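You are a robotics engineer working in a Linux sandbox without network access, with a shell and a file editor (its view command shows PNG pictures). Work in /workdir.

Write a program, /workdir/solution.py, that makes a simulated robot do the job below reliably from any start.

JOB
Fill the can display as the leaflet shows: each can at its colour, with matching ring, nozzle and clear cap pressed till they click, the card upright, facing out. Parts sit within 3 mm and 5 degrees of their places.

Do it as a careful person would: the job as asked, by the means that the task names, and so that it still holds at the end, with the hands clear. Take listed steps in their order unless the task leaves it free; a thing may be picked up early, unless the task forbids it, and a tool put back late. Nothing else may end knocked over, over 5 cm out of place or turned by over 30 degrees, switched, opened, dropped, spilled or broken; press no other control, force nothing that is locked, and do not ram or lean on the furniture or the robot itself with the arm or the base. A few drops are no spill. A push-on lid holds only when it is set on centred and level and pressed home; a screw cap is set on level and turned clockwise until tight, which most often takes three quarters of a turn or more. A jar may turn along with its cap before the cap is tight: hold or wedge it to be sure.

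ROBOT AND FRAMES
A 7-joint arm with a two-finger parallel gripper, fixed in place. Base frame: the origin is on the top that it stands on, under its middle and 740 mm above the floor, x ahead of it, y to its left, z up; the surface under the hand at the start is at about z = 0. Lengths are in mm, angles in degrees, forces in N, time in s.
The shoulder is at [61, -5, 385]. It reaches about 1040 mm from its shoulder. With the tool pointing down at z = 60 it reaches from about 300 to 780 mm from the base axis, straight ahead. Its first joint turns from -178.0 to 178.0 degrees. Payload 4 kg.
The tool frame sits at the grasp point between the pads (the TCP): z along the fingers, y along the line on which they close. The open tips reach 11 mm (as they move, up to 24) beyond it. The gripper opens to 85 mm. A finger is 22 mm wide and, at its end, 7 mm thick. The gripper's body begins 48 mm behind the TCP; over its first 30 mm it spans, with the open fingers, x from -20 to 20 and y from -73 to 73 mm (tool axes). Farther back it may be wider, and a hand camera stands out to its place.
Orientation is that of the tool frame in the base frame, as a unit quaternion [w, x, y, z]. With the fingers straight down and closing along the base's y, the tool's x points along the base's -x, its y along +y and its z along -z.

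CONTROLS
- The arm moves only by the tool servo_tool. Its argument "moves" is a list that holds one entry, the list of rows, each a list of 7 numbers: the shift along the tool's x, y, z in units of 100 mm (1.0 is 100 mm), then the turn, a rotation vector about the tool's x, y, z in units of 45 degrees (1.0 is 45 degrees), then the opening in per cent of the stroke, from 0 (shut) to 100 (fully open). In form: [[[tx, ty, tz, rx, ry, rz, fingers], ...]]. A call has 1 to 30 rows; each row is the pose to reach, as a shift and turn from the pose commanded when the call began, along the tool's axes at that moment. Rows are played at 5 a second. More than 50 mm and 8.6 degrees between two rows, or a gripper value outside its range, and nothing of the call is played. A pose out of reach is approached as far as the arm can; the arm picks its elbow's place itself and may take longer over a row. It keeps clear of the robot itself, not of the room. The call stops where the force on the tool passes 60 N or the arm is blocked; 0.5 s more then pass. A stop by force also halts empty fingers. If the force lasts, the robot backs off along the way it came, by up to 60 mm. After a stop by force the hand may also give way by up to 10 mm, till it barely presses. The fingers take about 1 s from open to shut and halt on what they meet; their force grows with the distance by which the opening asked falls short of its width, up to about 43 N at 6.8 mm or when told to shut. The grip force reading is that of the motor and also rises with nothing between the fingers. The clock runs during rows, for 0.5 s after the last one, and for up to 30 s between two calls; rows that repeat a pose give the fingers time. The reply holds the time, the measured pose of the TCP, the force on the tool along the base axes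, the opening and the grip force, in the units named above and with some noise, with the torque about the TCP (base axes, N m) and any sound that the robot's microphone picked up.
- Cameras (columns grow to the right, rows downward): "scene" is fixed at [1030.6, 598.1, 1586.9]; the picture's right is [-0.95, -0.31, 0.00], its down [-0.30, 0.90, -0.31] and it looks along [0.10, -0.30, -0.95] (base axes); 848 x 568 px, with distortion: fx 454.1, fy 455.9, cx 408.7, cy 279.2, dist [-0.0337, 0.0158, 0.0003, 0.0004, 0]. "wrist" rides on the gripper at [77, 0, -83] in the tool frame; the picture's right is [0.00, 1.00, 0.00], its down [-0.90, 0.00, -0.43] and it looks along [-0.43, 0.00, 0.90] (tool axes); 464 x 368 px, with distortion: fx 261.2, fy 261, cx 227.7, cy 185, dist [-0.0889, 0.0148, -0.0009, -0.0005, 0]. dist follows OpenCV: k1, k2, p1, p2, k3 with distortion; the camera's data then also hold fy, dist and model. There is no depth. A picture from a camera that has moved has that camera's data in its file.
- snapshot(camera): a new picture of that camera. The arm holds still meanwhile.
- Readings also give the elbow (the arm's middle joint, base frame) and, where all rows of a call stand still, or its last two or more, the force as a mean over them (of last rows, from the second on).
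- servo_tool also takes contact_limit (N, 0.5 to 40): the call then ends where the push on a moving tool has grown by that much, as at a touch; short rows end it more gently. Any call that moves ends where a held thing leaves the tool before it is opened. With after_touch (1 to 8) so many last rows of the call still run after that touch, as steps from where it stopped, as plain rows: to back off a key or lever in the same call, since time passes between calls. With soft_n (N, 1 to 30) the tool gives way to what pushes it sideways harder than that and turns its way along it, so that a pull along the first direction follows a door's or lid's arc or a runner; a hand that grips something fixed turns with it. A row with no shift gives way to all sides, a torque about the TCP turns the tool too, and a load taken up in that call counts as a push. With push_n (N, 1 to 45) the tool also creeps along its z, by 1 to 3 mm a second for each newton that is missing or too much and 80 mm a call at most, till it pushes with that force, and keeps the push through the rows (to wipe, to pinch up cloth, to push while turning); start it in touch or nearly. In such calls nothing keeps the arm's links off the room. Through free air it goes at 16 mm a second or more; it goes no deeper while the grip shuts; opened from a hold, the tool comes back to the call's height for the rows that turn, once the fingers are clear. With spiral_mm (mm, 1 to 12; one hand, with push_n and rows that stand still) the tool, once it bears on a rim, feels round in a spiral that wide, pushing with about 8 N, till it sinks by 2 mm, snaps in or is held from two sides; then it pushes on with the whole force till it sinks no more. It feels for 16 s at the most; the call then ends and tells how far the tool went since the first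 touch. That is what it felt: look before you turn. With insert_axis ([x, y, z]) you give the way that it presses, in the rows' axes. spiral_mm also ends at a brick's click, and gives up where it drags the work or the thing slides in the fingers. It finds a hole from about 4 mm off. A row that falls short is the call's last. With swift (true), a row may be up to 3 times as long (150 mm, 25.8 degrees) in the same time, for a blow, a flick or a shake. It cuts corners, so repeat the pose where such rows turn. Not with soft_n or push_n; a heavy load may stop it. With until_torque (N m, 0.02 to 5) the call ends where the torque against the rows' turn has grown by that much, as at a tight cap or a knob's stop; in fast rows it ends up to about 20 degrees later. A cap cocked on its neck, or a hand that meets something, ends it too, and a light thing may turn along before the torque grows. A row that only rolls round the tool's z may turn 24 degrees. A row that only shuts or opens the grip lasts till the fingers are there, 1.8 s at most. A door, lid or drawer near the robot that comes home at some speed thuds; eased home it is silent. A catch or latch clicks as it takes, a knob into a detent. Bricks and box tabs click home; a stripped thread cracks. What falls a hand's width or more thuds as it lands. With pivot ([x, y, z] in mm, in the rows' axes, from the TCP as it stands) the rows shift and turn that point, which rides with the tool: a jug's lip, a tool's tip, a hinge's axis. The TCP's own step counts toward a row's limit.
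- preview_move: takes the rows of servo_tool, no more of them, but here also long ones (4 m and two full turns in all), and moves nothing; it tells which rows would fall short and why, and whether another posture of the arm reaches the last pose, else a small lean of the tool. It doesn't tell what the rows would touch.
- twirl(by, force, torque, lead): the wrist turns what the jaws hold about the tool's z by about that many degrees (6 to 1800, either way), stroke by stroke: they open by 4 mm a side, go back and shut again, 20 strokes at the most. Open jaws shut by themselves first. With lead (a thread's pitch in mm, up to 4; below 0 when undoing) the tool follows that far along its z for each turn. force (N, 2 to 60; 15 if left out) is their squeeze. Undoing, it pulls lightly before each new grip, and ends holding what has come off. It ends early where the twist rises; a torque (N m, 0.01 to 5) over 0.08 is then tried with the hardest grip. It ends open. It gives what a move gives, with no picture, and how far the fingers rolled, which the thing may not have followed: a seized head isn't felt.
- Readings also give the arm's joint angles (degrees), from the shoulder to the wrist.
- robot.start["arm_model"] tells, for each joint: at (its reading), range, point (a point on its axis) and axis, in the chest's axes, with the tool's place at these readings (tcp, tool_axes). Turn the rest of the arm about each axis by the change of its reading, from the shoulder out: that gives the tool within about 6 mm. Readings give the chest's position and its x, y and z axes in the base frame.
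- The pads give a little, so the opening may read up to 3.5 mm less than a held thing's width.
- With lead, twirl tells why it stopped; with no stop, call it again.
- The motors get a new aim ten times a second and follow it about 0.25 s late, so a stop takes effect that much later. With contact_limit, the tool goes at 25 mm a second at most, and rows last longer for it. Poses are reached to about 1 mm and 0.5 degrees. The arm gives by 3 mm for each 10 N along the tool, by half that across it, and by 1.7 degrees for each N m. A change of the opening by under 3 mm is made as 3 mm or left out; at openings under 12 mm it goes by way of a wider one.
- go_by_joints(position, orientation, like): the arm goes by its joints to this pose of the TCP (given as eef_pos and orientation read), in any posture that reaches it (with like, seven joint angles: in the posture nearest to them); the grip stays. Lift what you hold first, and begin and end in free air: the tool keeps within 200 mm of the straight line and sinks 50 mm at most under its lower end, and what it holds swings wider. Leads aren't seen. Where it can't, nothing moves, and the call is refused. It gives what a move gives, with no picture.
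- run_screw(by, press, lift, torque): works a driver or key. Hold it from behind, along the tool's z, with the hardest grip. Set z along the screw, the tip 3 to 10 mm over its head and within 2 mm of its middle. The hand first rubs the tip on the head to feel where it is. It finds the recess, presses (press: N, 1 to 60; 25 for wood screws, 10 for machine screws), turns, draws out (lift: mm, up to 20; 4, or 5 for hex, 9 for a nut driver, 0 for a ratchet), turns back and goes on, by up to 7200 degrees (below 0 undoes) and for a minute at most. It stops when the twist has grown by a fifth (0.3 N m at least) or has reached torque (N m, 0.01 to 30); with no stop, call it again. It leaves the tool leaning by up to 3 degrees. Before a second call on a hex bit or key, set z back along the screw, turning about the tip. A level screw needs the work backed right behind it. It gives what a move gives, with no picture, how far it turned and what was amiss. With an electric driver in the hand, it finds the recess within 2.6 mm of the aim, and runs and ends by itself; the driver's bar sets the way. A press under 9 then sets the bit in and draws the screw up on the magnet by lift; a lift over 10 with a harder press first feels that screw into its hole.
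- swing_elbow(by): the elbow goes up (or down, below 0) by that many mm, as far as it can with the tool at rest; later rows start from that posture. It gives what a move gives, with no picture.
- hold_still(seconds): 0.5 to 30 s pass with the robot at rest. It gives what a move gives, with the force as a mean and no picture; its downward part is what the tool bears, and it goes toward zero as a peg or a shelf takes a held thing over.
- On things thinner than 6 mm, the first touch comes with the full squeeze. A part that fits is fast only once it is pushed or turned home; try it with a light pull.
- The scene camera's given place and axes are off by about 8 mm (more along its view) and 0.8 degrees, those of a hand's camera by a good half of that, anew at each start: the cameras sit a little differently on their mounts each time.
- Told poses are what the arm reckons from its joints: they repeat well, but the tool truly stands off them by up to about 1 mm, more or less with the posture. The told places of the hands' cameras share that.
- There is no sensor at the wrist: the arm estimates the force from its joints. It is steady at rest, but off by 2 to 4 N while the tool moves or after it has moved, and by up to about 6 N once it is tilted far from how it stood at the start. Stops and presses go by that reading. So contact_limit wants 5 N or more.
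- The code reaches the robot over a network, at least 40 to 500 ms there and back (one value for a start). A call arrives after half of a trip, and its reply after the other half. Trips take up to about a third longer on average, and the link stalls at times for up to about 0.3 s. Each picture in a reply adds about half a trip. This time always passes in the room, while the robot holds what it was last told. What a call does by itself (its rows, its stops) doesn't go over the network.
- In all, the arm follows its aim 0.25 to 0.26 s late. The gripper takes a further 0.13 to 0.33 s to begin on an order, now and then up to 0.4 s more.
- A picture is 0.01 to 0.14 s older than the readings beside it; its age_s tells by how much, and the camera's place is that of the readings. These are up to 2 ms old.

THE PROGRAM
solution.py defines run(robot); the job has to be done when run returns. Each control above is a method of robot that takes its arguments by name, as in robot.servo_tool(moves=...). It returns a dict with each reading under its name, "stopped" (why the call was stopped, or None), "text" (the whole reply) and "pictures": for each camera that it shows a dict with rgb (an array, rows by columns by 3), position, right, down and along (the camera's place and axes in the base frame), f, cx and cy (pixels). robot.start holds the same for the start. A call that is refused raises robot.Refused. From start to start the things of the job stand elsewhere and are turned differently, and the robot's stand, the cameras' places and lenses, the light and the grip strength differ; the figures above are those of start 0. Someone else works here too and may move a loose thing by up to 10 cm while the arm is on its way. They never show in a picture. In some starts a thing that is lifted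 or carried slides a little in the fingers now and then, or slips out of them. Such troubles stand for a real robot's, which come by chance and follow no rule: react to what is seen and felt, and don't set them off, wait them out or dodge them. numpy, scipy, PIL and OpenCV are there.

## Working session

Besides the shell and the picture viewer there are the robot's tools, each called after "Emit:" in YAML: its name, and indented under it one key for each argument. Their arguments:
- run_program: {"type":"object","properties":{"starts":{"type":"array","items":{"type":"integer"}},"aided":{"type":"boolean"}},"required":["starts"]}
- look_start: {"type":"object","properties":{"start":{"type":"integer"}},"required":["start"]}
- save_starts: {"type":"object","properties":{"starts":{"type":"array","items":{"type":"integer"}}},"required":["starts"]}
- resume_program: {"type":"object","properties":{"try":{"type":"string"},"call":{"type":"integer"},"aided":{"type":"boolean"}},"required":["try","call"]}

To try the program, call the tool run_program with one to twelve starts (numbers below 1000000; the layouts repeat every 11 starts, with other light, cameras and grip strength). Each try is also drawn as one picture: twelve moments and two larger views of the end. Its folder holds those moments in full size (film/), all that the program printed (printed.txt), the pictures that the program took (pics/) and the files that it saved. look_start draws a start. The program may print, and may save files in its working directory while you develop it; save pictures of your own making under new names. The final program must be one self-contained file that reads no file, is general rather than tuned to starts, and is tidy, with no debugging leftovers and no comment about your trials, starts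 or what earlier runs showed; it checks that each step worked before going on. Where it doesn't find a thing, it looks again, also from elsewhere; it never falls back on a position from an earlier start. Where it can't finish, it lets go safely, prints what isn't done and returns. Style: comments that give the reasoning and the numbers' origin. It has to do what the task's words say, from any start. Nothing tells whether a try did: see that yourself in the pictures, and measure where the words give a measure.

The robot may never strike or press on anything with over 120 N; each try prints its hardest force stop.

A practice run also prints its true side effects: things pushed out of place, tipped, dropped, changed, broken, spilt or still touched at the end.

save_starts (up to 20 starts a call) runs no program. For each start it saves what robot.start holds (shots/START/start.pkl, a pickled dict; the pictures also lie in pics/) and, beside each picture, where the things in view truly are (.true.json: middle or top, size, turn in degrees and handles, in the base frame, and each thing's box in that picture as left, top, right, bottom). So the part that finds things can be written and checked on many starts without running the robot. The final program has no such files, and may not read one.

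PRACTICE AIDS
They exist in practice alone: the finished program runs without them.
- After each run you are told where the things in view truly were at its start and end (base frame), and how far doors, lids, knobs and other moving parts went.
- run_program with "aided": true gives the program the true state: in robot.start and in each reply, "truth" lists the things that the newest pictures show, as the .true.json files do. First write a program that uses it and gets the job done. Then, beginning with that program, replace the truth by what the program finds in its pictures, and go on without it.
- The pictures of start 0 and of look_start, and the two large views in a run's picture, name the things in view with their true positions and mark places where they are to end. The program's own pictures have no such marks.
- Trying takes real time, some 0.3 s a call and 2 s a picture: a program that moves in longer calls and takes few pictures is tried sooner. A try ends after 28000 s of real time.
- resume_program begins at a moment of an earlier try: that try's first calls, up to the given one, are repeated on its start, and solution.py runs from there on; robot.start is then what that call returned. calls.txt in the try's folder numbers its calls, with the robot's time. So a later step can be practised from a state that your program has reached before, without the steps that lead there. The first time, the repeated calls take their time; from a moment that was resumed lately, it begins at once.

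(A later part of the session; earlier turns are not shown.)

```bash
cd /workdir/my; cat src/e_*.py
```

```text
# ------------------------------------------------------------------------------ what is where

BOARD_HEIGHT = 8
SLIDE = np.array([1, 1, 0, 0, 0, .3])       # how a thing may be off that stands flat: x, y and yaw


def turned_over(T, part):
    return T @ pose(2 * part.pivot * Z, about(Y, 180))


class Scene:
    """The things of the job and their surroundings. A thing whose T is None is lost, or in the hand."""

    def __init__(self):
        self.camera = Camera()
        self.table, self.boards = None, []
        self.leaflet, self.holder, self.card = Leaflet('leaflet'), Holder('holder'), Card('card')
        self.parts = [Can('can', c) for c in COLOURS] + [Ring('ring', c) for c in COLOURS]
        self.parts += [Nozzle('nozzle') for _ in COLOURS] + [Cap('cap') for _ in COLOURS] + [self.card]

    def known(self, but=()):
        return [t for t in (self.leaflet, self.holder, *self.parts) if t.T is not None and t not in but]

    def opaque(self, but=()):
        return [t for t in self.known(but) if not isinstance(t, Cap)]

    def stack(self, pocket):
        return [p for p in self.parts if p.seated and p.pocket == pocket]

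    def display(self):
        return [self.holder] + [p for p in self.parts if p.seated]

    def home(self, part):
        """Where a part belongs: in the holder, or on its can as that really stands in its pocket."""
        T = self.holder.T @ part.seat
        for can in self.stack(part.pocket)[:1]:
            T[:2, 3] = can.T[:2, 3]
        return T

    def table_margins(self, places):
        """How far places lie inside the table's two ends, and inside its two long sides."""
        return self.table.size[:2] / 2 - abs((places - self.table.centre) @ self.table.T[:3, :2])

    def inside_table(self, places):
        return self.table_margins(places).min(-1)

    def floor(self, places):
        """The height of the table or board under places."""
        height = np.zeros(places.shape[:-1])
        for board in self.boards:
            height[board.distance(places * [1, 1, 0] + 4 * Z) < 0] = BOARD_HEIGHT
        return height

    # -- laying outlines over pictures

    def masks(self, thing, views):
        """For each view, the pixels in which nothing hides the thing. All views look down, so only
        what reaches higher than the thing can do that, and only from near the line of sight."""
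        higher, masks = [t for t in self.opaque([thing]) if t.top > thing.top + 2], []
        for view in views:
            sight = np.linspace(thing.centre, view.T[:3, 3], 30)
            cover = [t for t in higher if t.distance(sight).min() < norm(thing.size) / 2 + 25]
            cover += [held for held in view.held if held is not thing]
            masks.append(view.unhidden(cover, not view.between_pads(thing)))
        return masks

    def scorer(self, things, views):
        """A function that scores poses of the first thing, the others riding with it, at a blur in mm."""
        looks = [(view, thing, mask, inv(things[0].T) @ thing.T)
                 for thing in things for view, mask in zip(views, self.masks(thing, views))
                 if sample(mask, view.pixels(apply(thing.T, thing.skin() * 1.2))).any()]

        def score(poses, mm):
            return sum((view.match(thing.outline, inv(view.T) @ poses @ relative, view.blur_for(thing, mm), mask, mm < 2)
                        for view, thing, mask, relative in looks), np.zeros(len(poses)))
        return score

    def fit(self, things, views, spread, axes=np.eye(3), doubt=None):
        """Move things, as one body, to where the views show them, and return the score. Spread tells how
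        far they may be off along and about the axes; doubt, where given, what is likely."""
        start, middle, score = things[0].T, things[0].centre, self.scorer(things, views)
        spread = np.array(spread, float) + 1e-6
        doubt = 2 * spread if doubt is None else np.array(doubt, float) + 1e-6

        def poses(x):
            return pose(middle + x[..., :3] @ axes.T, spin(x[..., 3:] @ axes.T)) @ shifted(start, -middle)

        def cost(x):
            # One standard deviation costs as much as a quarter of a pixel's miss on a small part.
            return (3 * np.log1p((x / doubt) ** 2) + 300 * np.maximum(abs(x) / spread - 5, 0)).sum(1)

        x, reach = np.zeros(6), spread[:3].max()
        for share in (1, .4, .15, .05):
            x = climb(lambda x: score(poses(x), reach * share) - cost(x),
                      spread * share, x, 5, 24 * (spread > 1e-3).sum())
            if reach * share < .5:
                break
        move = poses(x) @ inv(start)
        for thing in things:
            thing.T = move @ thing.T
        return score(things[0].T[None], 1.5)[0]

    def presence(self, thing, views):
        """The share of a thing's visible outline that has an edge of the right kind, and how much of
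        the outline is visible, in whole outlines."""
        found = visible = shares = 0
        paint = []
        for view, mask in zip(views, self.masks(thing, views)):
            pieces = view.trace(thing.marks, (inv(view.T) @ thing.T)[None], BLURS[1], mask)
            strength, length, shows = (np.hstack(p) for p in zip(*pieces))
            found += (np.clip(strength / .1, -1, 1) * length * shows).sum()
            visible += (length * shows).sum()
            shares += (length * shows).sum() / length.sum()
            if thing.colour:
                points = apply(thing.T, thing.paint(apply(inv(thing.T), view.T[None, :3, 3]))[0])
                shown = sample(mask, view.pixels(points)) > 0
                paint += list(likeness(thing.colour, *view.tints(points))[shown])
        # Print and glare take up much of a label, but a ring can't pass for a can.
        painted = min(np.mean(paint) / .4, 1) if paint else 1
        return painted * found / max(visible, 1), shares

    def gone(self, thing, views):
        """Whether the last of the views that has a clear sight of a thing's place shows it empty."""
        for view in views[::-1]:
            present, visible = self.presence(thing, [view])
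            if visible > .6 and thing.shows_from(view.T[:3, 3]):
                return present < thing.evident * .6
        return False

    def best_start(self, thing, views, starts, mm, count=1):
        thing.T = starts[len(starts) // 2]
        masks = [view.unhidden(self.opaque([thing])) for view in views]
        scores = sum(view.match(thing.outline, inv(view.T) @ starts, view.blur_for(thing, mm), mask)
                     for view, mask in zip(views, masks))
        return starts[np.argsort(-scores)[:count]]

    def choose(self, thing, views, starts, spread):
        """Fit the thing from each start and keep the best."""
        results = []
        for thing.T in starts:
            score = self.fit([thing], views, spread)
            # In doubt, standing is the likelier. A nozzle's outline is much the same any way up.
            doubt = .03 * (thing.T[2, 2] < .7)
            if isinstance(thing, Nozzle):
                doubt += np.mean([view.shading_miss(*thing.shading()) for view in views])
            results.append((score - abs(score) * doubt, thing.T))
        score, thing.T = max(results, key=lambda result: result[0])
        return score

    # -- the surroundings

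    def bare_table(self, views):
        """The places, as x and y, that show the table's green. Its exact tint is learnt on the way."""
        points = chart_points(0, step=6)
        for _ in range(2):
            green = cv2.blur(chart(views, 'table', points), (3, 3))
            _, labels, stats, _ = cv2.connectedComponentsWithStats(np.uint8(green > .25))
            large = np.isin(labels, 1 + np.flatnonzero(stats[1:, cv2.CC_STAT_AREA] > 400))
            if not large.any():
                raise Trouble('the table is not in view')
            tints = np.hstack([view.tints(points[large]) for view in views])
            self.camera.table_tint += np.median(tints[:2, likeness('table', *tints) > .05], axis=1)
        return np.float32(points[large][:, :2])

    def find_table(self, views):
        """The smallest rectangle round the green, but for stray patches, with its x along its length."""
        points = self.bare_table(views)
        rough = cv2.minAreaRect(points)[2]
        frames = about(Z, rough + np.arange(-10, 10, .25))[:, :2, :2]
        low, high = np.quantile(points @ frames, [.01, .99], axis=1)
        best = (high - low).prod(1).argmin()
        middle, size = frames[best] @ (low + high)[best] / 2, (high - low)[best] * 1.02 + 6
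        yaw = np.degrees(np.arctan2(*frames[best, ::-1, 0])) + 90 * (size[0] < size[1])
        self.table = Thing('table', on_surface([*middle, 0], yaw), (max(size), min(size), 0))

    def find_leaflet(self, views):
        """Its lower edge is somewhere on the border of the bare table or boards, with table under its foot."""
        points = chart_points(0, step=6)
        bare = cv2.GaussianBlur(chart(views, 'table', points) + chart(views, 'wood', points), (0, 0), 2)
        back = -np.stack(np.gradient(bare), -1)
        border = (norm(back, axis=-1) > .06) & (abs(bare - .4) < .2)
        starts = on_surface(points[border], np.degrees(np.arctan2(-back[border, 0], back[border, 1])))
        starts = starts[self.inside_table(apply(starts, 90 * Y[None])[:, 0]) > 0]
        self.choose(self.leaflet, views, self.best_start(self.leaflet, views, starts, 12, 5), 12 * SLIDE * [1, 1, 1, 1, 1, .6])
        self.fit([self.leaflet], views, 3 * SLIDE)

    def find_holder(self, views):
        """Any two of its coloured patches, at the right distance, give a guess."""
        holder, points, guesses = self.holder, chart_points(30), []
        riders = self.display()[1:]
        hidden_by = self.opaque([holder] + riders)
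        patches = {c: summits(chart(views, c, points, hidden_by), points, 7, .1, 8) for c in COLOURS}
        for first, second in itertools.combinations(COLOURS, 2):
            for a, b in itertools.product(patches[first], patches[second]):
                if abs(norm(b - a) - (POCKET_X[second] - POCKET_X[first])) < 25:
                    guess = on_surface((a + b) / 2, np.degrees(np.arctan2(*(b - a)[1::-1])))
                    guesses.append(guess @ pose([-(POCKET_X[first] + POCKET_X[second]) / 2, 21, -30]))
        old = holder.T
        if guesses:
            self.choose(holder, views, self.best_start(holder, views, np.array(guesses), 6, 3), 6 * SLIDE)
        if not guesses or self.presence(holder, views)[0] < holder.evident:
            holder.T = old
            return False
        for part in riders:
            part.T = holder.T @ inv(old) @ part.T
        return True

    def calibrate(self, views):
        """Find the camera's true seat on the hand, as that with which all views agree on the holder."""
        holder, x = self.holder, np.zeros(9)
        start, masks = holder.T, self.masks(holder, views)
        doubt = np.array([4, 4, 4, .5, .5, .5])             # the stated error of the camera's mount

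        def poses(x):
            return pose(x[..., :3], spin(x[..., 3:6])), start @ on_surface(x[..., 6:] * [1, 1, 0], x[..., 8])

        def score(x):
            offset, T = poses(x)
            return sum(view.match(holder.outline, inv(view.told @ offset) @ T, blur, mask, blur < 2)
                       for view, mask in zip(views, masks)) - 6 * ((x[:, :6] / doubt) ** 2).sum(1)

        for blur, share in zip(BLURS[[3, 2, 1, 0, 0]], (1, .6, .3, .12, .05)):
            x = climb(score, share * np.r_[doubt, 3, 3, 1], x, 10, 200)
        self.camera.offset, holder.T = poses(x)

    def find_boards(self, views):
        points = chart_points(BOARD_HEIGHT)
        wood = (chart(views, 'wood', points, self.opaque()) > .3) & (self.inside_table(points) > -10)
        wood = cv2.morphologyEx(np.uint8(wood), cv2.MORPH_OPEN, np.ones((3, 3)))
        count, labels, stats, _ = cv2.connectedComponentsWithStats(wood)
        self.boards = []
        for label in 1 + np.flatnonzero(stats[1:, cv2.CC_STAT_AREA] > 1000):
            middle, size, yaw = cv2.minAreaRect(np.float32(points[labels == label][:, :2]))
            self.boards.append(Thing('board', on_surface([*middle, 0], yaw), (*np.add(size, 3), BOARD_HEIGHT)))

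    # -- the loose parts

    def rests(self, part, place):
        """Poses in which a part may rest at a place: standing, and for the tall ones lying."""
        foot = place * [1, 1, 0] + self.floor(place[None])[0] * Z
        if part is self.card:
            return on_surface(foot, np.arange(0, 180, 10))
        lying = pose(foot + part.width / 2 * Z, about(Z, np.arange(0, 360, 30)) @ about(Y, 90))
        lying = lying @ pose(-part.pivot * Z)
        return np.vstack([pose(foot)[None], lying[:0 if isinstance(part, Ring) else None]])

    def locate(self, part, views, place, within, guess=None):
        """Fit a part in whatever way it rests near a place, and return the score."""
        rests = self.rests(part, place)
        shifts = np.stack(grid(*[np.linspace(-within, within, 7)] * 2, [0]), -1)
        kinds = [rests] if part is self.card else [rests[:1], rests[1:]]
        starts = [self.best_start(part, views, shifted(kind[:, None], shifts).reshape(-1, 4, 4), within / 4)[0]
                  for kind in kinds if len(kind)]
        if part.round:
            starts += [turned_over(start, part) for start in starts[guess is None or not isinstance(part, Nozzle):]]
        starts += [] if guess is None else [guess]
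        reach = max(within / 4, 2)
        spread = [2 * reach, 2 * reach, 0, 0, 0, 5] if part is self.card else [reach, reach, 2, 6, 6, 6]
        return self.choose(part, views, starts, spread)

    def settle(self, part, views):
        """A part that seems to stand or lie nearly flat does so exactly: fit it again that way."""
        tilt = angle_from_up(part.T[:3, 2])
        flat = 90 * round(tilt / 90)
        if abs(tilt - flat) > (25 if isinstance(part, Nozzle) else 6 if flat != 90 else 3):
            return
        axis = np.cross(Z, part.T[:3, 2] + 1e-9 * X)
        axes = about(axis / norm(axis), flat - tilt) @ part.T[:3, :3]
        lift = (part.width if flat == 90 else part.height) / 2
        floors = np.array([0, BOARD_HEIGHT])
        misses = abs(part.centre[2] - lift - floors)
        best = (misses + 3 * (floors != self.floor(part.centre[None]))).argmin()
        if misses[best] < 5:
            part.T = pose([*part.centre[:2], floors[best] + lift], axes) @ pose(-part.height / 2 * Z)
            self.fit([part], views, [1.5, 1.5, 0, 0, 0, 2 * (flat == 90 or not part.round)])

    def face_card(self, views):
        """Turn the card's frame so that -y is its purple side, which has far less green than the white one."""
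        points, votes = apply(self.card.T, np.stack(grid(np.linspace(-40, 40, 9), [0], [25, 35, 45]), -1)), 0
        for view, mask in zip(views, self.masks(self.card, views)):
            red, blue, _ = view.tints(points)
            shows, eye = sample(mask, view.pixels(points)), apply(inv(self.card.T), view.T[None, :3, 3])[0]
            if abs(eye[1]) > .15 * norm(eye):
                votes += (shows * np.clip(red + blue - .3, -.15, .15)).sum() * eye[1] / norm(eye) ** 2
        if votes > 0:
            self.card.T = self.card.T @ pose(axes=about(Z, 180))

    def find(self, part, views):
        """Search the views for a part, and for its lost twins; tell whether it was found."""
        twins = [p for p in self.parts if p.name == part.name and p.T is None and p is not part]
        kind, z, blur, within = {Can: (part.colour, 35, 12, 24), Ring: (part.colour, 14, 12, 10),
                                 Nozzle: ('white', 18, 4, 6), Cap: ('clear', 28, 12, 12),
                                 Card: ('white', 71, 3, 15)}[type(part)]
        part.T, points, found = None, chart_points(z), []
        hidden_by = self.opaque() + ROBOT
        values = chart(views, kind, points, hidden_by, True) * (self.inside_table(points) > 15)
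        if part is self.card:
            values = streaks(values, 37)
        masks = [view.unhidden(hidden_by) for view in views]
        for place in summits(values, points, blur, .08, 5 + 3 * len(twins)):
            showing = [view for view, mask in zip(views, masks) if sample(mask, view.pixels(place[None]))[0]]
            nearest = sorted(showing, key=lambda view: norm(view.T[:3, 3] - place))[:4]
            if len(nearest) > 1:
                score = self.locate(part, nearest, place, within)
                present, visible = self.presence(part, nearest)
                mirage = sum(norm(part.centre - missed) < 25 for missed in part.missed_at) > 1
                if present > part.evident and visible > 1.1 and self.inside_table(part.centre) > 10 and not mirage:
                    found.append((present ** 2 * score, part.T, nearest))
                self.report_candidate(part, place, score, present, visible)
        part.T, waiting = None, [part] + twins
        for _, T, nearest in sorted(found, key=lambda f: -f[0]):
            centre = apply(T, part.height / 2 * Z[None])
            if waiting and all(t.distance(centre)[0] > part.width / 5 for t in self.known() + ROBOT):
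                waiting[0].T = T
                self.settle(waiting.pop(0), nearest)
        if part is self.card and part.T is not None:
            self.face_card(views)
        return part.T is not None

    def find_parts(self, views):
        """Find all parts afresh: the tall ones first, since they hide others and could pass for rings."""
        for part in self.parts:
            part.T = None
        for group in (self.parts[:4] + [self.card], self.parts[4:-1]):
            for part in {part.name: part for part in group}.values():
                self.find(part, views)
            self.find_boards(views)

    def report_candidate(self, *a):
        pass
```

```bash
cd /workdir/my; cat src/f_*.py src/g_*.py
```

```text
# ------------------------------------------------------------------------------------ moving

STROKE = 85
TOUCH = 7           # the force estimate is off by up to 4 N in motion, so a touch must be firmer than that
BERTH = 45          # the room that the arm leaves round things on its way


class Dropped(Trouble):
    """The part is no longer between the fingers."""


class Arm:
    """Moves the robot, clear of all that the scene holds. T is the tool's measured pose and aim the
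    commanded one; the load is the part in the fingers, and grip its pose in the tool frame."""

    def __init__(self, robot, scene):
        self.robot, self.scene = robot, scene
        self.load = self.grip = None
        self.asked = 100
        self.clicks = 0
        self.unknown_below = 290        # until they are found, things may reach as high as the leaflet
        self.note(robot.start)

    def note(self, reply, aim=None):
        w, *xyz = reply['orientation']
        self.T = pose(reply['eef_pos'], Rotation.from_quat([*xyz, w]).as_matrix())
        self.aim = self.T if aim is None or reply.get('stopped') else aim
        self.joints, self.opening = np.array(reply['joint angles']), reply['opening']
        self.push = reply.get('mean force', reply['force'])[2]
        self.clicks += any(sound in str(reply.get('heard')) for sound in ('snap', 'click'))
        # The pads give by up to 3.5 mm.
        if self.load and self.opening < max(self.load.width - 4, self.load.width * .4):
            part, self.load = self.load, None
            part.last_seen = self.T[:3, 3] * [1, 1, 0]
            raise Dropped(f'the {part.name} slipped out of the fingers')
        return reply.get('stopped')

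    def look(self):
        view = View(self.scene.camera, self.robot.snapshot(camera='wrist')['pictures']['wrist'], self.opening)
        if self.load:
            held = copy.copy(self.load)
            held.T, held.gripped = view.tool @ self.grip, True
            view.held = [held]
        return view

    # -- room

    def clearance(self, joints, opening=None, loaded=True, ignore=(), floor=0):
        """The least gap between the arm, in each of these postures, and anything else."""
        balls = hand_balls(self.opening if opening is None else opening)
        if loaded and self.load:
            balls = np.vstack([balls, np.c_[apply(self.grip, self.load.balls()[:, :3]), self.load.balls()[:, 3]]])
        tools, elbows, wrists = forward(joints)
        forearm = np.stack([wrists + (elbows - wrists) * k for k in (0, .25, .5)], 1)
        centres = np.concatenate([apply(tools, balls[:, :3]), forearm], 1)
        radii = np.r_[balls[:, 3], [52] * 3]
        below = [centres[..., 2] - max(floor, self.unknown_below)] + [b.distance(centres) for b in self.scene.boards]
        gaps = np.min(below, 0) - radii
        # The height of a surface is known far better than the place of a thing.
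        gaps = np.minimum(gaps * 8, gaps + 14)
        if self.scene.table is not None:
            # Tall furniture stands right at the table's ends; its long sides face aisles.
            gaps = np.minimum(gaps, (self.scene.table_margins(centres) + [-30, 200]).min(-1) - radii)
        low, high = centres.min((0, 1)), centres.max((0, 1))
        for thing in self.scene.known(ignore) + ROBOT:
            if norm(thing.centre - thing.centre.clip(low, high)) < norm(thing.size) + 52 + BERTH:
                gaps = np.minimum(gaps, thing.distance(centres) - radii)
        return gaps.min(1)

    def raised(self, joints):
        """The posture itself and higher ones like it, drawn in where the arm is too short."""
        T = forward(joints)[0]
        inward = (SHOULDER - T[:3, 3]) * [1, 1, 0]
        result = [joints]
        for rise in (50, 120, 200, 300):
            options = postures(shifted(T, rise * Z + np.outer([0, .08, .16, .25, -.2, -.5], inward)))
            for pair in options:
                change = np.nan_to_num(abs(pair - joints).max(1), nan=np.inf)
                if change.min() < 100:
                    result.append(pair[change.argmin()])
                    break
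        return result

    def route(self, goal):
        """The shortest chain of straight joint moves that keeps its berth, less near its two ends."""
        ends = np.array([self.joints, goal])
        end_places, end_gaps = forward(ends)[0][:, :3, 3], self.clearance(ends)
        nodes = self.raised(self.joints), self.raised(goal)
        checked = {}

        def lack(a, b):
            key = a.tobytes(), b.tobytes()
            if key not in checked:
                path = np.linspace(a, b, int(abs(b - a).max() / 2.5) + 2)
                away = norm(forward(path)[0][:, None, :3, 3] - end_places, axis=-1)
                wanted = np.minimum((end_gaps * .8 + away * .2).min(1), BERTH)
                gaps = self.clearance(path)
                checked[key] = np.inf if gaps.min() < min(5, end_gaps.min() - 2) else (wanted - gaps).max()
            return checked[key]

        # With the upper arm upright and the forearm level, the hand is above everything.
        hubs = ends.copy()
        hubs[:, 1:4] = 5, 0, 85
        chains = [[self.joints] + [a] * (i > 0) + list(hubs[via]) + [b] * (j > 0) + [goal]
                  for (i, a), (j, b) in itertools.product(*map(enumerate, nodes)) for via in ([], [0], [1], [0, 1])]
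        chains.sort(key=lambda chain: (abs(np.diff(chain, axis=0)).max(1) + 25).sum())
        best, least = None, np.inf
        for chain in chains:
            worst = max(lack(a, b) for a, b in zip(chain, chain[1:]))
            if worst < least:
                best, least = chain, worst
            if least <= 0:
                break
        if best is None:
            raise Trouble('no clear way for the arm')
        return best

    # -- moves

    def travel(self, goal):
        """Go to a posture, round whatever is in the way."""
        chain = self.route(goal)
        for a, b in zip(chain, chain[1:]):
            # go_by_joints leaves the straight joint move where its arc is too wide, so swings go in pieces.
            for joints in np.linspace(a, b, int((abs(b - a) / [65, 50, 90, 60, 170, 90, 340]).max()) + 2)[1:]:
                T = forward(joints)[0]
                *xyz, w = Rotation.from_matrix(T[:3, :3]).as_quat().tolist()
                try:
                    stopped = self.note(self.robot.go_by_joints(
                        position=T[:3, 3].tolist(), orientation=[w, *xyz], like=joints.tolist()), T)
                except self.robot.Refused:
                    stopped = self.follow(forward(np.linspace(self.joints, joints, 6)[1:])[0])
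                if stopped or norm(self.T[:3, 3] - T[:3, 3]) > 25:
                    raise Trouble(f'the arm did not get through ({stopped})')

    def play(self, poses, **options):
        rows = [[*(inv(self.aim) @ T)[:3, 3] / 100, *turn_between(self.aim, T) / 45, self.asked] for T in poses]
        return self.note(self.robot.servo_tool(moves=[np.array(rows).tolist()], **options), poses[-1])

    def follow(self, corners, step=40, rest=1, **options):
        """Go along straight lines through poses, and rest there for some rows as the motors catch up."""
        poses = []
        for a, b in zip([self.aim, *corners], corners):
            shift, turn = b[:3, 3] - a[:3, 3], turn_between(a, b)
            count = int(max(norm(shift) / step, norm(turn) / 7)) + 1
            poses += [pose(a[:3, 3] + shift * k, a[:3, :3] @ spin(turn * k)) for k in np.arange(1, count + 1) / count]
        while len(poses) + rest > 30:
            stopped = self.play(poses[:20], **options)
            if stopped:
                return stopped
            poses = poses[20:]
        return self.play(poses + poses[-1:] * rest, **options)

    def reach(self, T):
        """Go straight to a pose. Each new aim is missed by up to 0.5 mm along each axis, at random,
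        so only a larger miss is worth correcting."""
        for _ in range(3):
            stopped = self.follow([T], step=25, rest=2)
            if stopped:
                raise Trouble(f'the hand was stopped ({stopped})')
            if abs(self.T - T)[:3, 3].max() < 1 and norm(turn_between(self.T, T)) < 1:
                return
            self.aim = self.T
        if norm((self.T - T)[:3, 3]) > 4:
            raise Trouble('the hand fell short of its place')

    def rise(self, by):
        self.follow([shifted(self.aim, by * Z)], step=25)

    def feel(self, T):
        """Move slowly to a pose, and tell whether something was touched on the way."""
        start = self.aim
        touched = bool(self.follow([T], step=4, rest=2, contact_limit=TOUCH))
        if touched:
            # The aim stays on the line, as far along as the tool got.
            way = (T - start)[:3, 3]
            self.aim = pose(start[:3, 3] + way * (way @ (self.T - start)[:3, 3]) / (way @ way), T[:3, :3])
        return touched

    def press(self, force):
        """Push straight down till a click or that force, then take the load off. Tell if it clicked."""
        clicks = self.clicks
        self.play([self.aim] * 3)
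        start, rest = self.aim, self.push
        while self.clicks == clicks and self.push - rest < force and self.aim[2, 3] > start[2, 3] - 30:
            # The arm gives 1 mm for 1.7 N, and partly sideways, which would drag the light holder along.
            sideways = (.7 * (start - self.T)[:2, 3]).clip(-1, 1)
            if self.play([shifted(self.aim, [*sideways, -2.5])] * 3):
                break
        self.play([shifted(start, (self.T - start)[2, 3] * Z)] * 3)
        return self.clicks > clicks

    def fingers(self, opening):
        self.asked = min(100 * opening / STROKE, 100)
        self.play([self.aim] * 2)

    def take(self, part):
        """Shut the fingers on a part where the scene has it."""
        self.fingers(0)
        if not max(part.width - 4, part.width * .4) < self.opening < part.width + 3:
            self.fingers(part.width + 2 * PLAY)
            raise Trouble(f'the fingers did not close on the {part.name}')
        self.load, self.grip, part.T = part, squared(inv(self.T) @ part.T, part), None

    def release(self, play=6):
        part, self.load = self.load, None
        part.T = self.T @ self.grip
        self.fingers(part.width + 2 * play)


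def squared(grip, part):
    """A part's pose in the tool frame, as flat pads leave it: in the middle and square to them."""
    pitch = np.degrees(np.arctan2(grip[0, 2], grip[2, 2]))
    facing = 180 * (not part.round and grip[1, 1] < 0)
    return pose(grip[:3, 3] * [1, 0, 1], about(Y, pitch) @ about(Z, facing))


# ------------------------------------------------------------------------- choosing hand poses

PLAY = 8                                # between each open finger and a part: several times the error of a fit


def crowding(gap):
    """The cost of passing a thing by this gap."""
    return np.where(gap > 2.5, 3 * np.maximum(1 - gap / 20, 0) ** 2, np.inf)


def firmness(part, grip):
    """How much of the part's wall the pads (22 by 37 mm) bear on, as a share of what is needed."""
    x, _, z = np.moveaxis(apply(grip, np.outer(np.linspace(*part.wall, 60), Z)), -1, 0)
    tip = fingertip(part.width)
    borne = (part.wall[1] - part.wall[0]) * ((abs(x) < 10.5) & (z < tip) & (z > tip - 37)).mean(-1)
    return np.minimum(borne / part.bearing, 1)


def grips(part):
    """The ways to hold a part, as its poses in the tool frame, and what each costs. The hand may
    lean about the line of closing, and the pads may bear nearer their tips or corners."""
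    hold, lean, depth, side = grid(part.holds, np.arange(-180, 180, 10), [-1, .5, 2, 4, 6.5, 10, 15], [0, -3, 3, -6, 6])
    axes = downward(0, lean)
    offset = np.stack([side, 0 * side, depth - fingertip(part.width)], -1)
    held = inv(pose(np.outer(hold, Z) + (axes @ offset[..., None])[..., 0], axes))
    firm, body = firmness(part, held), hand_balls(part.width)[-15:]
    fits = (firm > .35) & ((part.distance(body[:, :3], held) - body[:, 3]).min(1) > 5)
    held, cost = held[fits], (3 * (1 - firm) + .03 * abs(side) + .3 * (hold != part.holds[0]))[fits]
    if part.round:
        return held, cost
    return np.vstack([held, held @ pose(axes=about(Z, 180))]), np.tile(cost, 2)


def upright_grip(card, grip):
    """The card held by the middle of its upper edge, facing the same way as in this grip."""
    tool = pose((card.height + fingertip(card.width) - 10) * Z, downward(180 * (grip[1, 1] < 0)))
    return inv(tool)


class Planner:
    """Chooses where the hand should stand to look at, take or put a thing."""

    def __init__(self, arm):
        self.arm, self.scene = arm, arm.scene
        # Where a part may be brought, each with the cost of the further handling that it leaves.
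        self.goals = [(self.seat_poses, 0), (self.standing_poses, 4), (self.lying_poses, 12)]

    def vantage(self, place, distance, earlier=(), subject=()):
        """A posture from which the camera sees a place, from another side than in the earlier views."""
        heading, pitch, scale = grid(HEADINGS, [12, 25, 38, 50], [1, 1.25, 1.6])
        axes = downward(heading, pitch - 18)
        # The place is to show a little above the picture's middle, clear of the fingers.
        sight = axes @ about(-Y, 18) @ Z
        eyes = place - sight * (distance * scale)[:, None]
        joints, cost = easiest(pose(eyes - axes @ CAMERA[:3, 3], axes))
        cost = cost / 2 + 2 * (scale - 1) + abs(pitch - 30) / 40 + abs(joints - self.arm.joints).max(1) / 120
        for view in earlier:
            other = (place - view.T[:3, 3]) / norm(place - view.T[:3, 3])
            cost += 4 * np.maximum(1 - norm(sight - other, axis=1) / .7, 0)
        rays = place + (eyes - place)[:, None] * np.linspace(.1, 1, 19)[:, None]
        for thing in self.scene.opaque(subject):
            cost += .3 * np.clip(12 - thing.distance(rays).min(1), 0, 15)
        usable = np.flatnonzero(np.isfinite(cost))
        if len(usable):
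            cost[usable] += crowding((self.arm.clearance(joints[usable]) - 20) / 2)
        if not np.isfinite(cost).any():
            raise Trouble('no place to look from')
        return joints[np.nanargmin(cost)]

    def rough_costs(self, part, T, tools):
        """What hand poses at a part in pose T cost by their lean and by the arm's posture alone. The
        fingertips' corners must stay above the part's lowest point."""
        lean, sideways = angle_from_up(-tools[..., :3, 2]), abs(tools[..., 2, 1])
        corners = tools[..., 2, 3] + fingertip(part.width) * tools[..., 2, 2] - 10 * abs(tools[..., 2, 0])
        cost = np.full(lean.shape, np.inf)
        usable = (lean < 66) & (sideways < .4) & (corners > apply(T, part.skin())[:, 2].min())
        if usable.any():
            cost[usable] = easiest(tools[usable])[1] + (lean[usable] / 40) ** 2 + 3 * sideways[usable]
        return cost

    def best_pose(self, part, tools, rough, rise, **surroundings):
        """Of these hand poses at a part, the cheapest that can also be come to from straight above."""
        tools, cost = tools[np.argsort(rough)[:48]], np.sort(rough)[:48]
        column = shifted(tools[:, None], np.outer([0, 12, 30, rise / 2, rise], Z))
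        both = postures(column)
        strains = strain(both).max(1)
        joints = both[np.arange(len(both)), :, strains.argmin(1)]
        cost = cost + strains.min(1) / 2 + abs(np.diff(joints, axis=1)).max((1, 2)) / 60
        usable = np.flatnonzero(np.isfinite(cost))
        if not len(usable):
            return np.inf, None, None
        joints = joints[usable]
        gaps = self.arm.clearance(joints.reshape(-1, 7), part.width + 2 * surroundings.pop('play'),
                                  False, **surroundings).reshape(len(usable), -1).min(1)
        shut = self.arm.clearance(joints[:, 0], part.width, False, **surroundings)
        cost = cost[usable] + crowding(np.minimum(gaps, shut))
        best = cost.argmin()
        return cost[best], tools[usable[best]], joints[best, -1]

    def surroundings(self, part, T):
        """What counts as being in the way of the hand at a part in pose T. On a can the fingers come
        close to what is under the part, and need only stay above the part's underside."""
        under = [p for p in self.scene.parts if p.seated and norm((p.centre - T[:3, 3])[:2]) < 25 and T[2, 3] > 90]
        return dict(ignore=[part] + under, floor=T[2, 3] if under else 0)

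    def take_poses(self, part):
        """The part's frame turned every way that makes no difference, beginning with its y level."""
        if not part.round:
            return part.T[None]
        up = part.T[2, :3]
        return part.T @ pose(axes=about(Z, HEADINGS + np.degrees(np.arctan2(up[1], up[0]))))

    def seat_poses(self, part):
        """The poses in which the part is home. The card may lean out a little in its slot, which takes
        the hand away from the caps."""
        turns = about(Z, HEADINGS) if part.round else about(X, [0, 3])
        return self.scene.home(part) @ pose(axes=turns)

    def spare_places(self, part, radius):
        """A few free, flat spots within easy reach, well apart, and their bearings from the arm."""
        places = chart_points(0, step=20).reshape(-1, 3)
        places[:, 2] = self.scene.floor(places)
        room = np.min([t.distance(places + 15 * Z) for t in self.scene.known([part]) + ROBOT]
                      + [self.scene.inside_table(places)], 0)
        footprint = cylindrical(radius + 30, np.radians(HEADINGS), 0)
        flat = (self.scene.floor(places[:, None] + footprint) == places[:, 2:]).all(1)
        x, y, _ = (places - SHOULDER).T
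        merit = np.minimum(room, 150) - np.maximum(abs(np.hypot(x, y) - 520) - 80, 0)
        merit -= .03 * norm(places - self.scene.holder.centre, axis=1) + 1000 * (~flat | (room < radius + 25))
        chosen = []
        while len(chosen) < 3 and merit.max() > -500:
            chosen.append(merit.argmax())
            merit[norm(places - places[chosen[-1]], axis=1) < 130] = -np.inf
        if not chosen:
            raise Trouble(f'there is no free spot for the {part.name}')
        return places[chosen, None], np.degrees(np.arctan2(y, x))[chosen, None]

    def standing_poses(self, part):
        """The card stands in the arm's own plane, where the hand rights itself by the wrist's bend alone."""
        places, bearings = self.spare_places(part, part.size[0] / 2)
        return on_surface(places, bearings + (HEADINGS if part.round else [0, 180])).reshape(-1, 4, 4)

    def lying_poses(self, part):
        """The ways to lay a part down from which it is best stood up."""
        places, bearings = self.spare_places(part, part.height / 2)
        poses = on_surface(places + part.width / 2 * Z, bearings + np.arange(0, 360, 90)).reshape(-1, 4, 4)
        poses, trial, costs = poses @ pose(-part.height / 2 * X, about(Y, 90)), copy.copy(part), []
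        for trial.T in poses:
            costs.append(self.take(trial, self.goals[:2])[0])
        poses = poses[np.argsort(costs)[:np.isfinite(costs).sum().clip(1, 3)]]
        return np.vstack([poses, poses @ pose(axes=about(Z, 180))])

    def put(self, part, goal, poses, grip):
        """Cost, hand pose and posture above it for bringing a part in this grip to one of a goal's poses."""
        tools = poses @ inv(grip)
        cost, tool, above = self.best_pose(part, tools, self.rough_costs(part, poses[0], tools), part.entry + HOVER,
                                           play=6, **self.surroundings(part, poses[0]))
        if goal == self.seat_poses and part.snaps:
            cost += 15 * max(.85 - firmness(part, grip), 0)         # a push would twist it out of a scant grip
        if goal != self.seat_poses and not part.round and np.isfinite(cost):
            cost += self.put(part, self.seat_poses, self.seat_poses(part), upright_grip(part, grip))[0]
        return cost, tool, above

    def bring(self, part, grip, may_insert):
        """Whether a part in this grip is best brought straight home, the hand pose for putting it,
        and the posture above that."""
        best = np.inf, False, None, None
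        for goal, extra in self.goals[not may_insert:2 + part.round]:
            if extra < best[0]:
                cost, tool, above = self.put(part, goal, goal(part), grip)
                if cost + extra < best[0]:
                    best = cost + extra, goal == self.seat_poses, tool, above
        if best[2] is None:
            raise Trouble(f'the hand finds no room to put the {part.name}')
        return best[1:]

    def take(self, part, goals=None):
        """The cost, the hand pose at which to take a part, and the posture above it: chosen together
        with the pose for putting it, since the grip is the same for both."""
        held, weakness = grips(part)
        tools = self.take_poses(part) @ inv(held)[:, None]
        rough = self.rough_costs(part, part.T, tools)
        for tool in part.shunned:
            rough += 3 * (abs(tools[..., :3, :3] - tool[:3, :3]).max((-1, -2)) < .45)
        usable = np.flatnonzero(np.isfinite(rough.min(1)))
        best = np.inf, None, None
        for goal, extra in goals or self.goals[part.toppled:2 + part.round]:
            if extra >= best[0] or not len(usable):
                break
            poses = goal(part)
            turned = self.rough_costs(part, poses[0], poses @ inv(held[usable])[:, None]).min(1)
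            bounds = extra + weakness[usable] + rough[usable].min(1) + turned
            for bound, i in sorted(zip(bounds, usable))[:100]:
                if bound >= best[0]:
                    break
                rise = max(part.top - tools[i, rough[i].argmin(), 2, 3] + 45, 50)
                cost, tool, joints = self.best_pose(part, tools[i], rough[i], rise,
                                                    play=PLAY, **self.surroundings(part, part.T))
                cost += extra + weakness[i]
                if cost < best[0]:
                    cost += self.put(part, goal, poses, held[i])[0]
                if cost < best[0]:
                    best = cost, tool, joints
        return best
```

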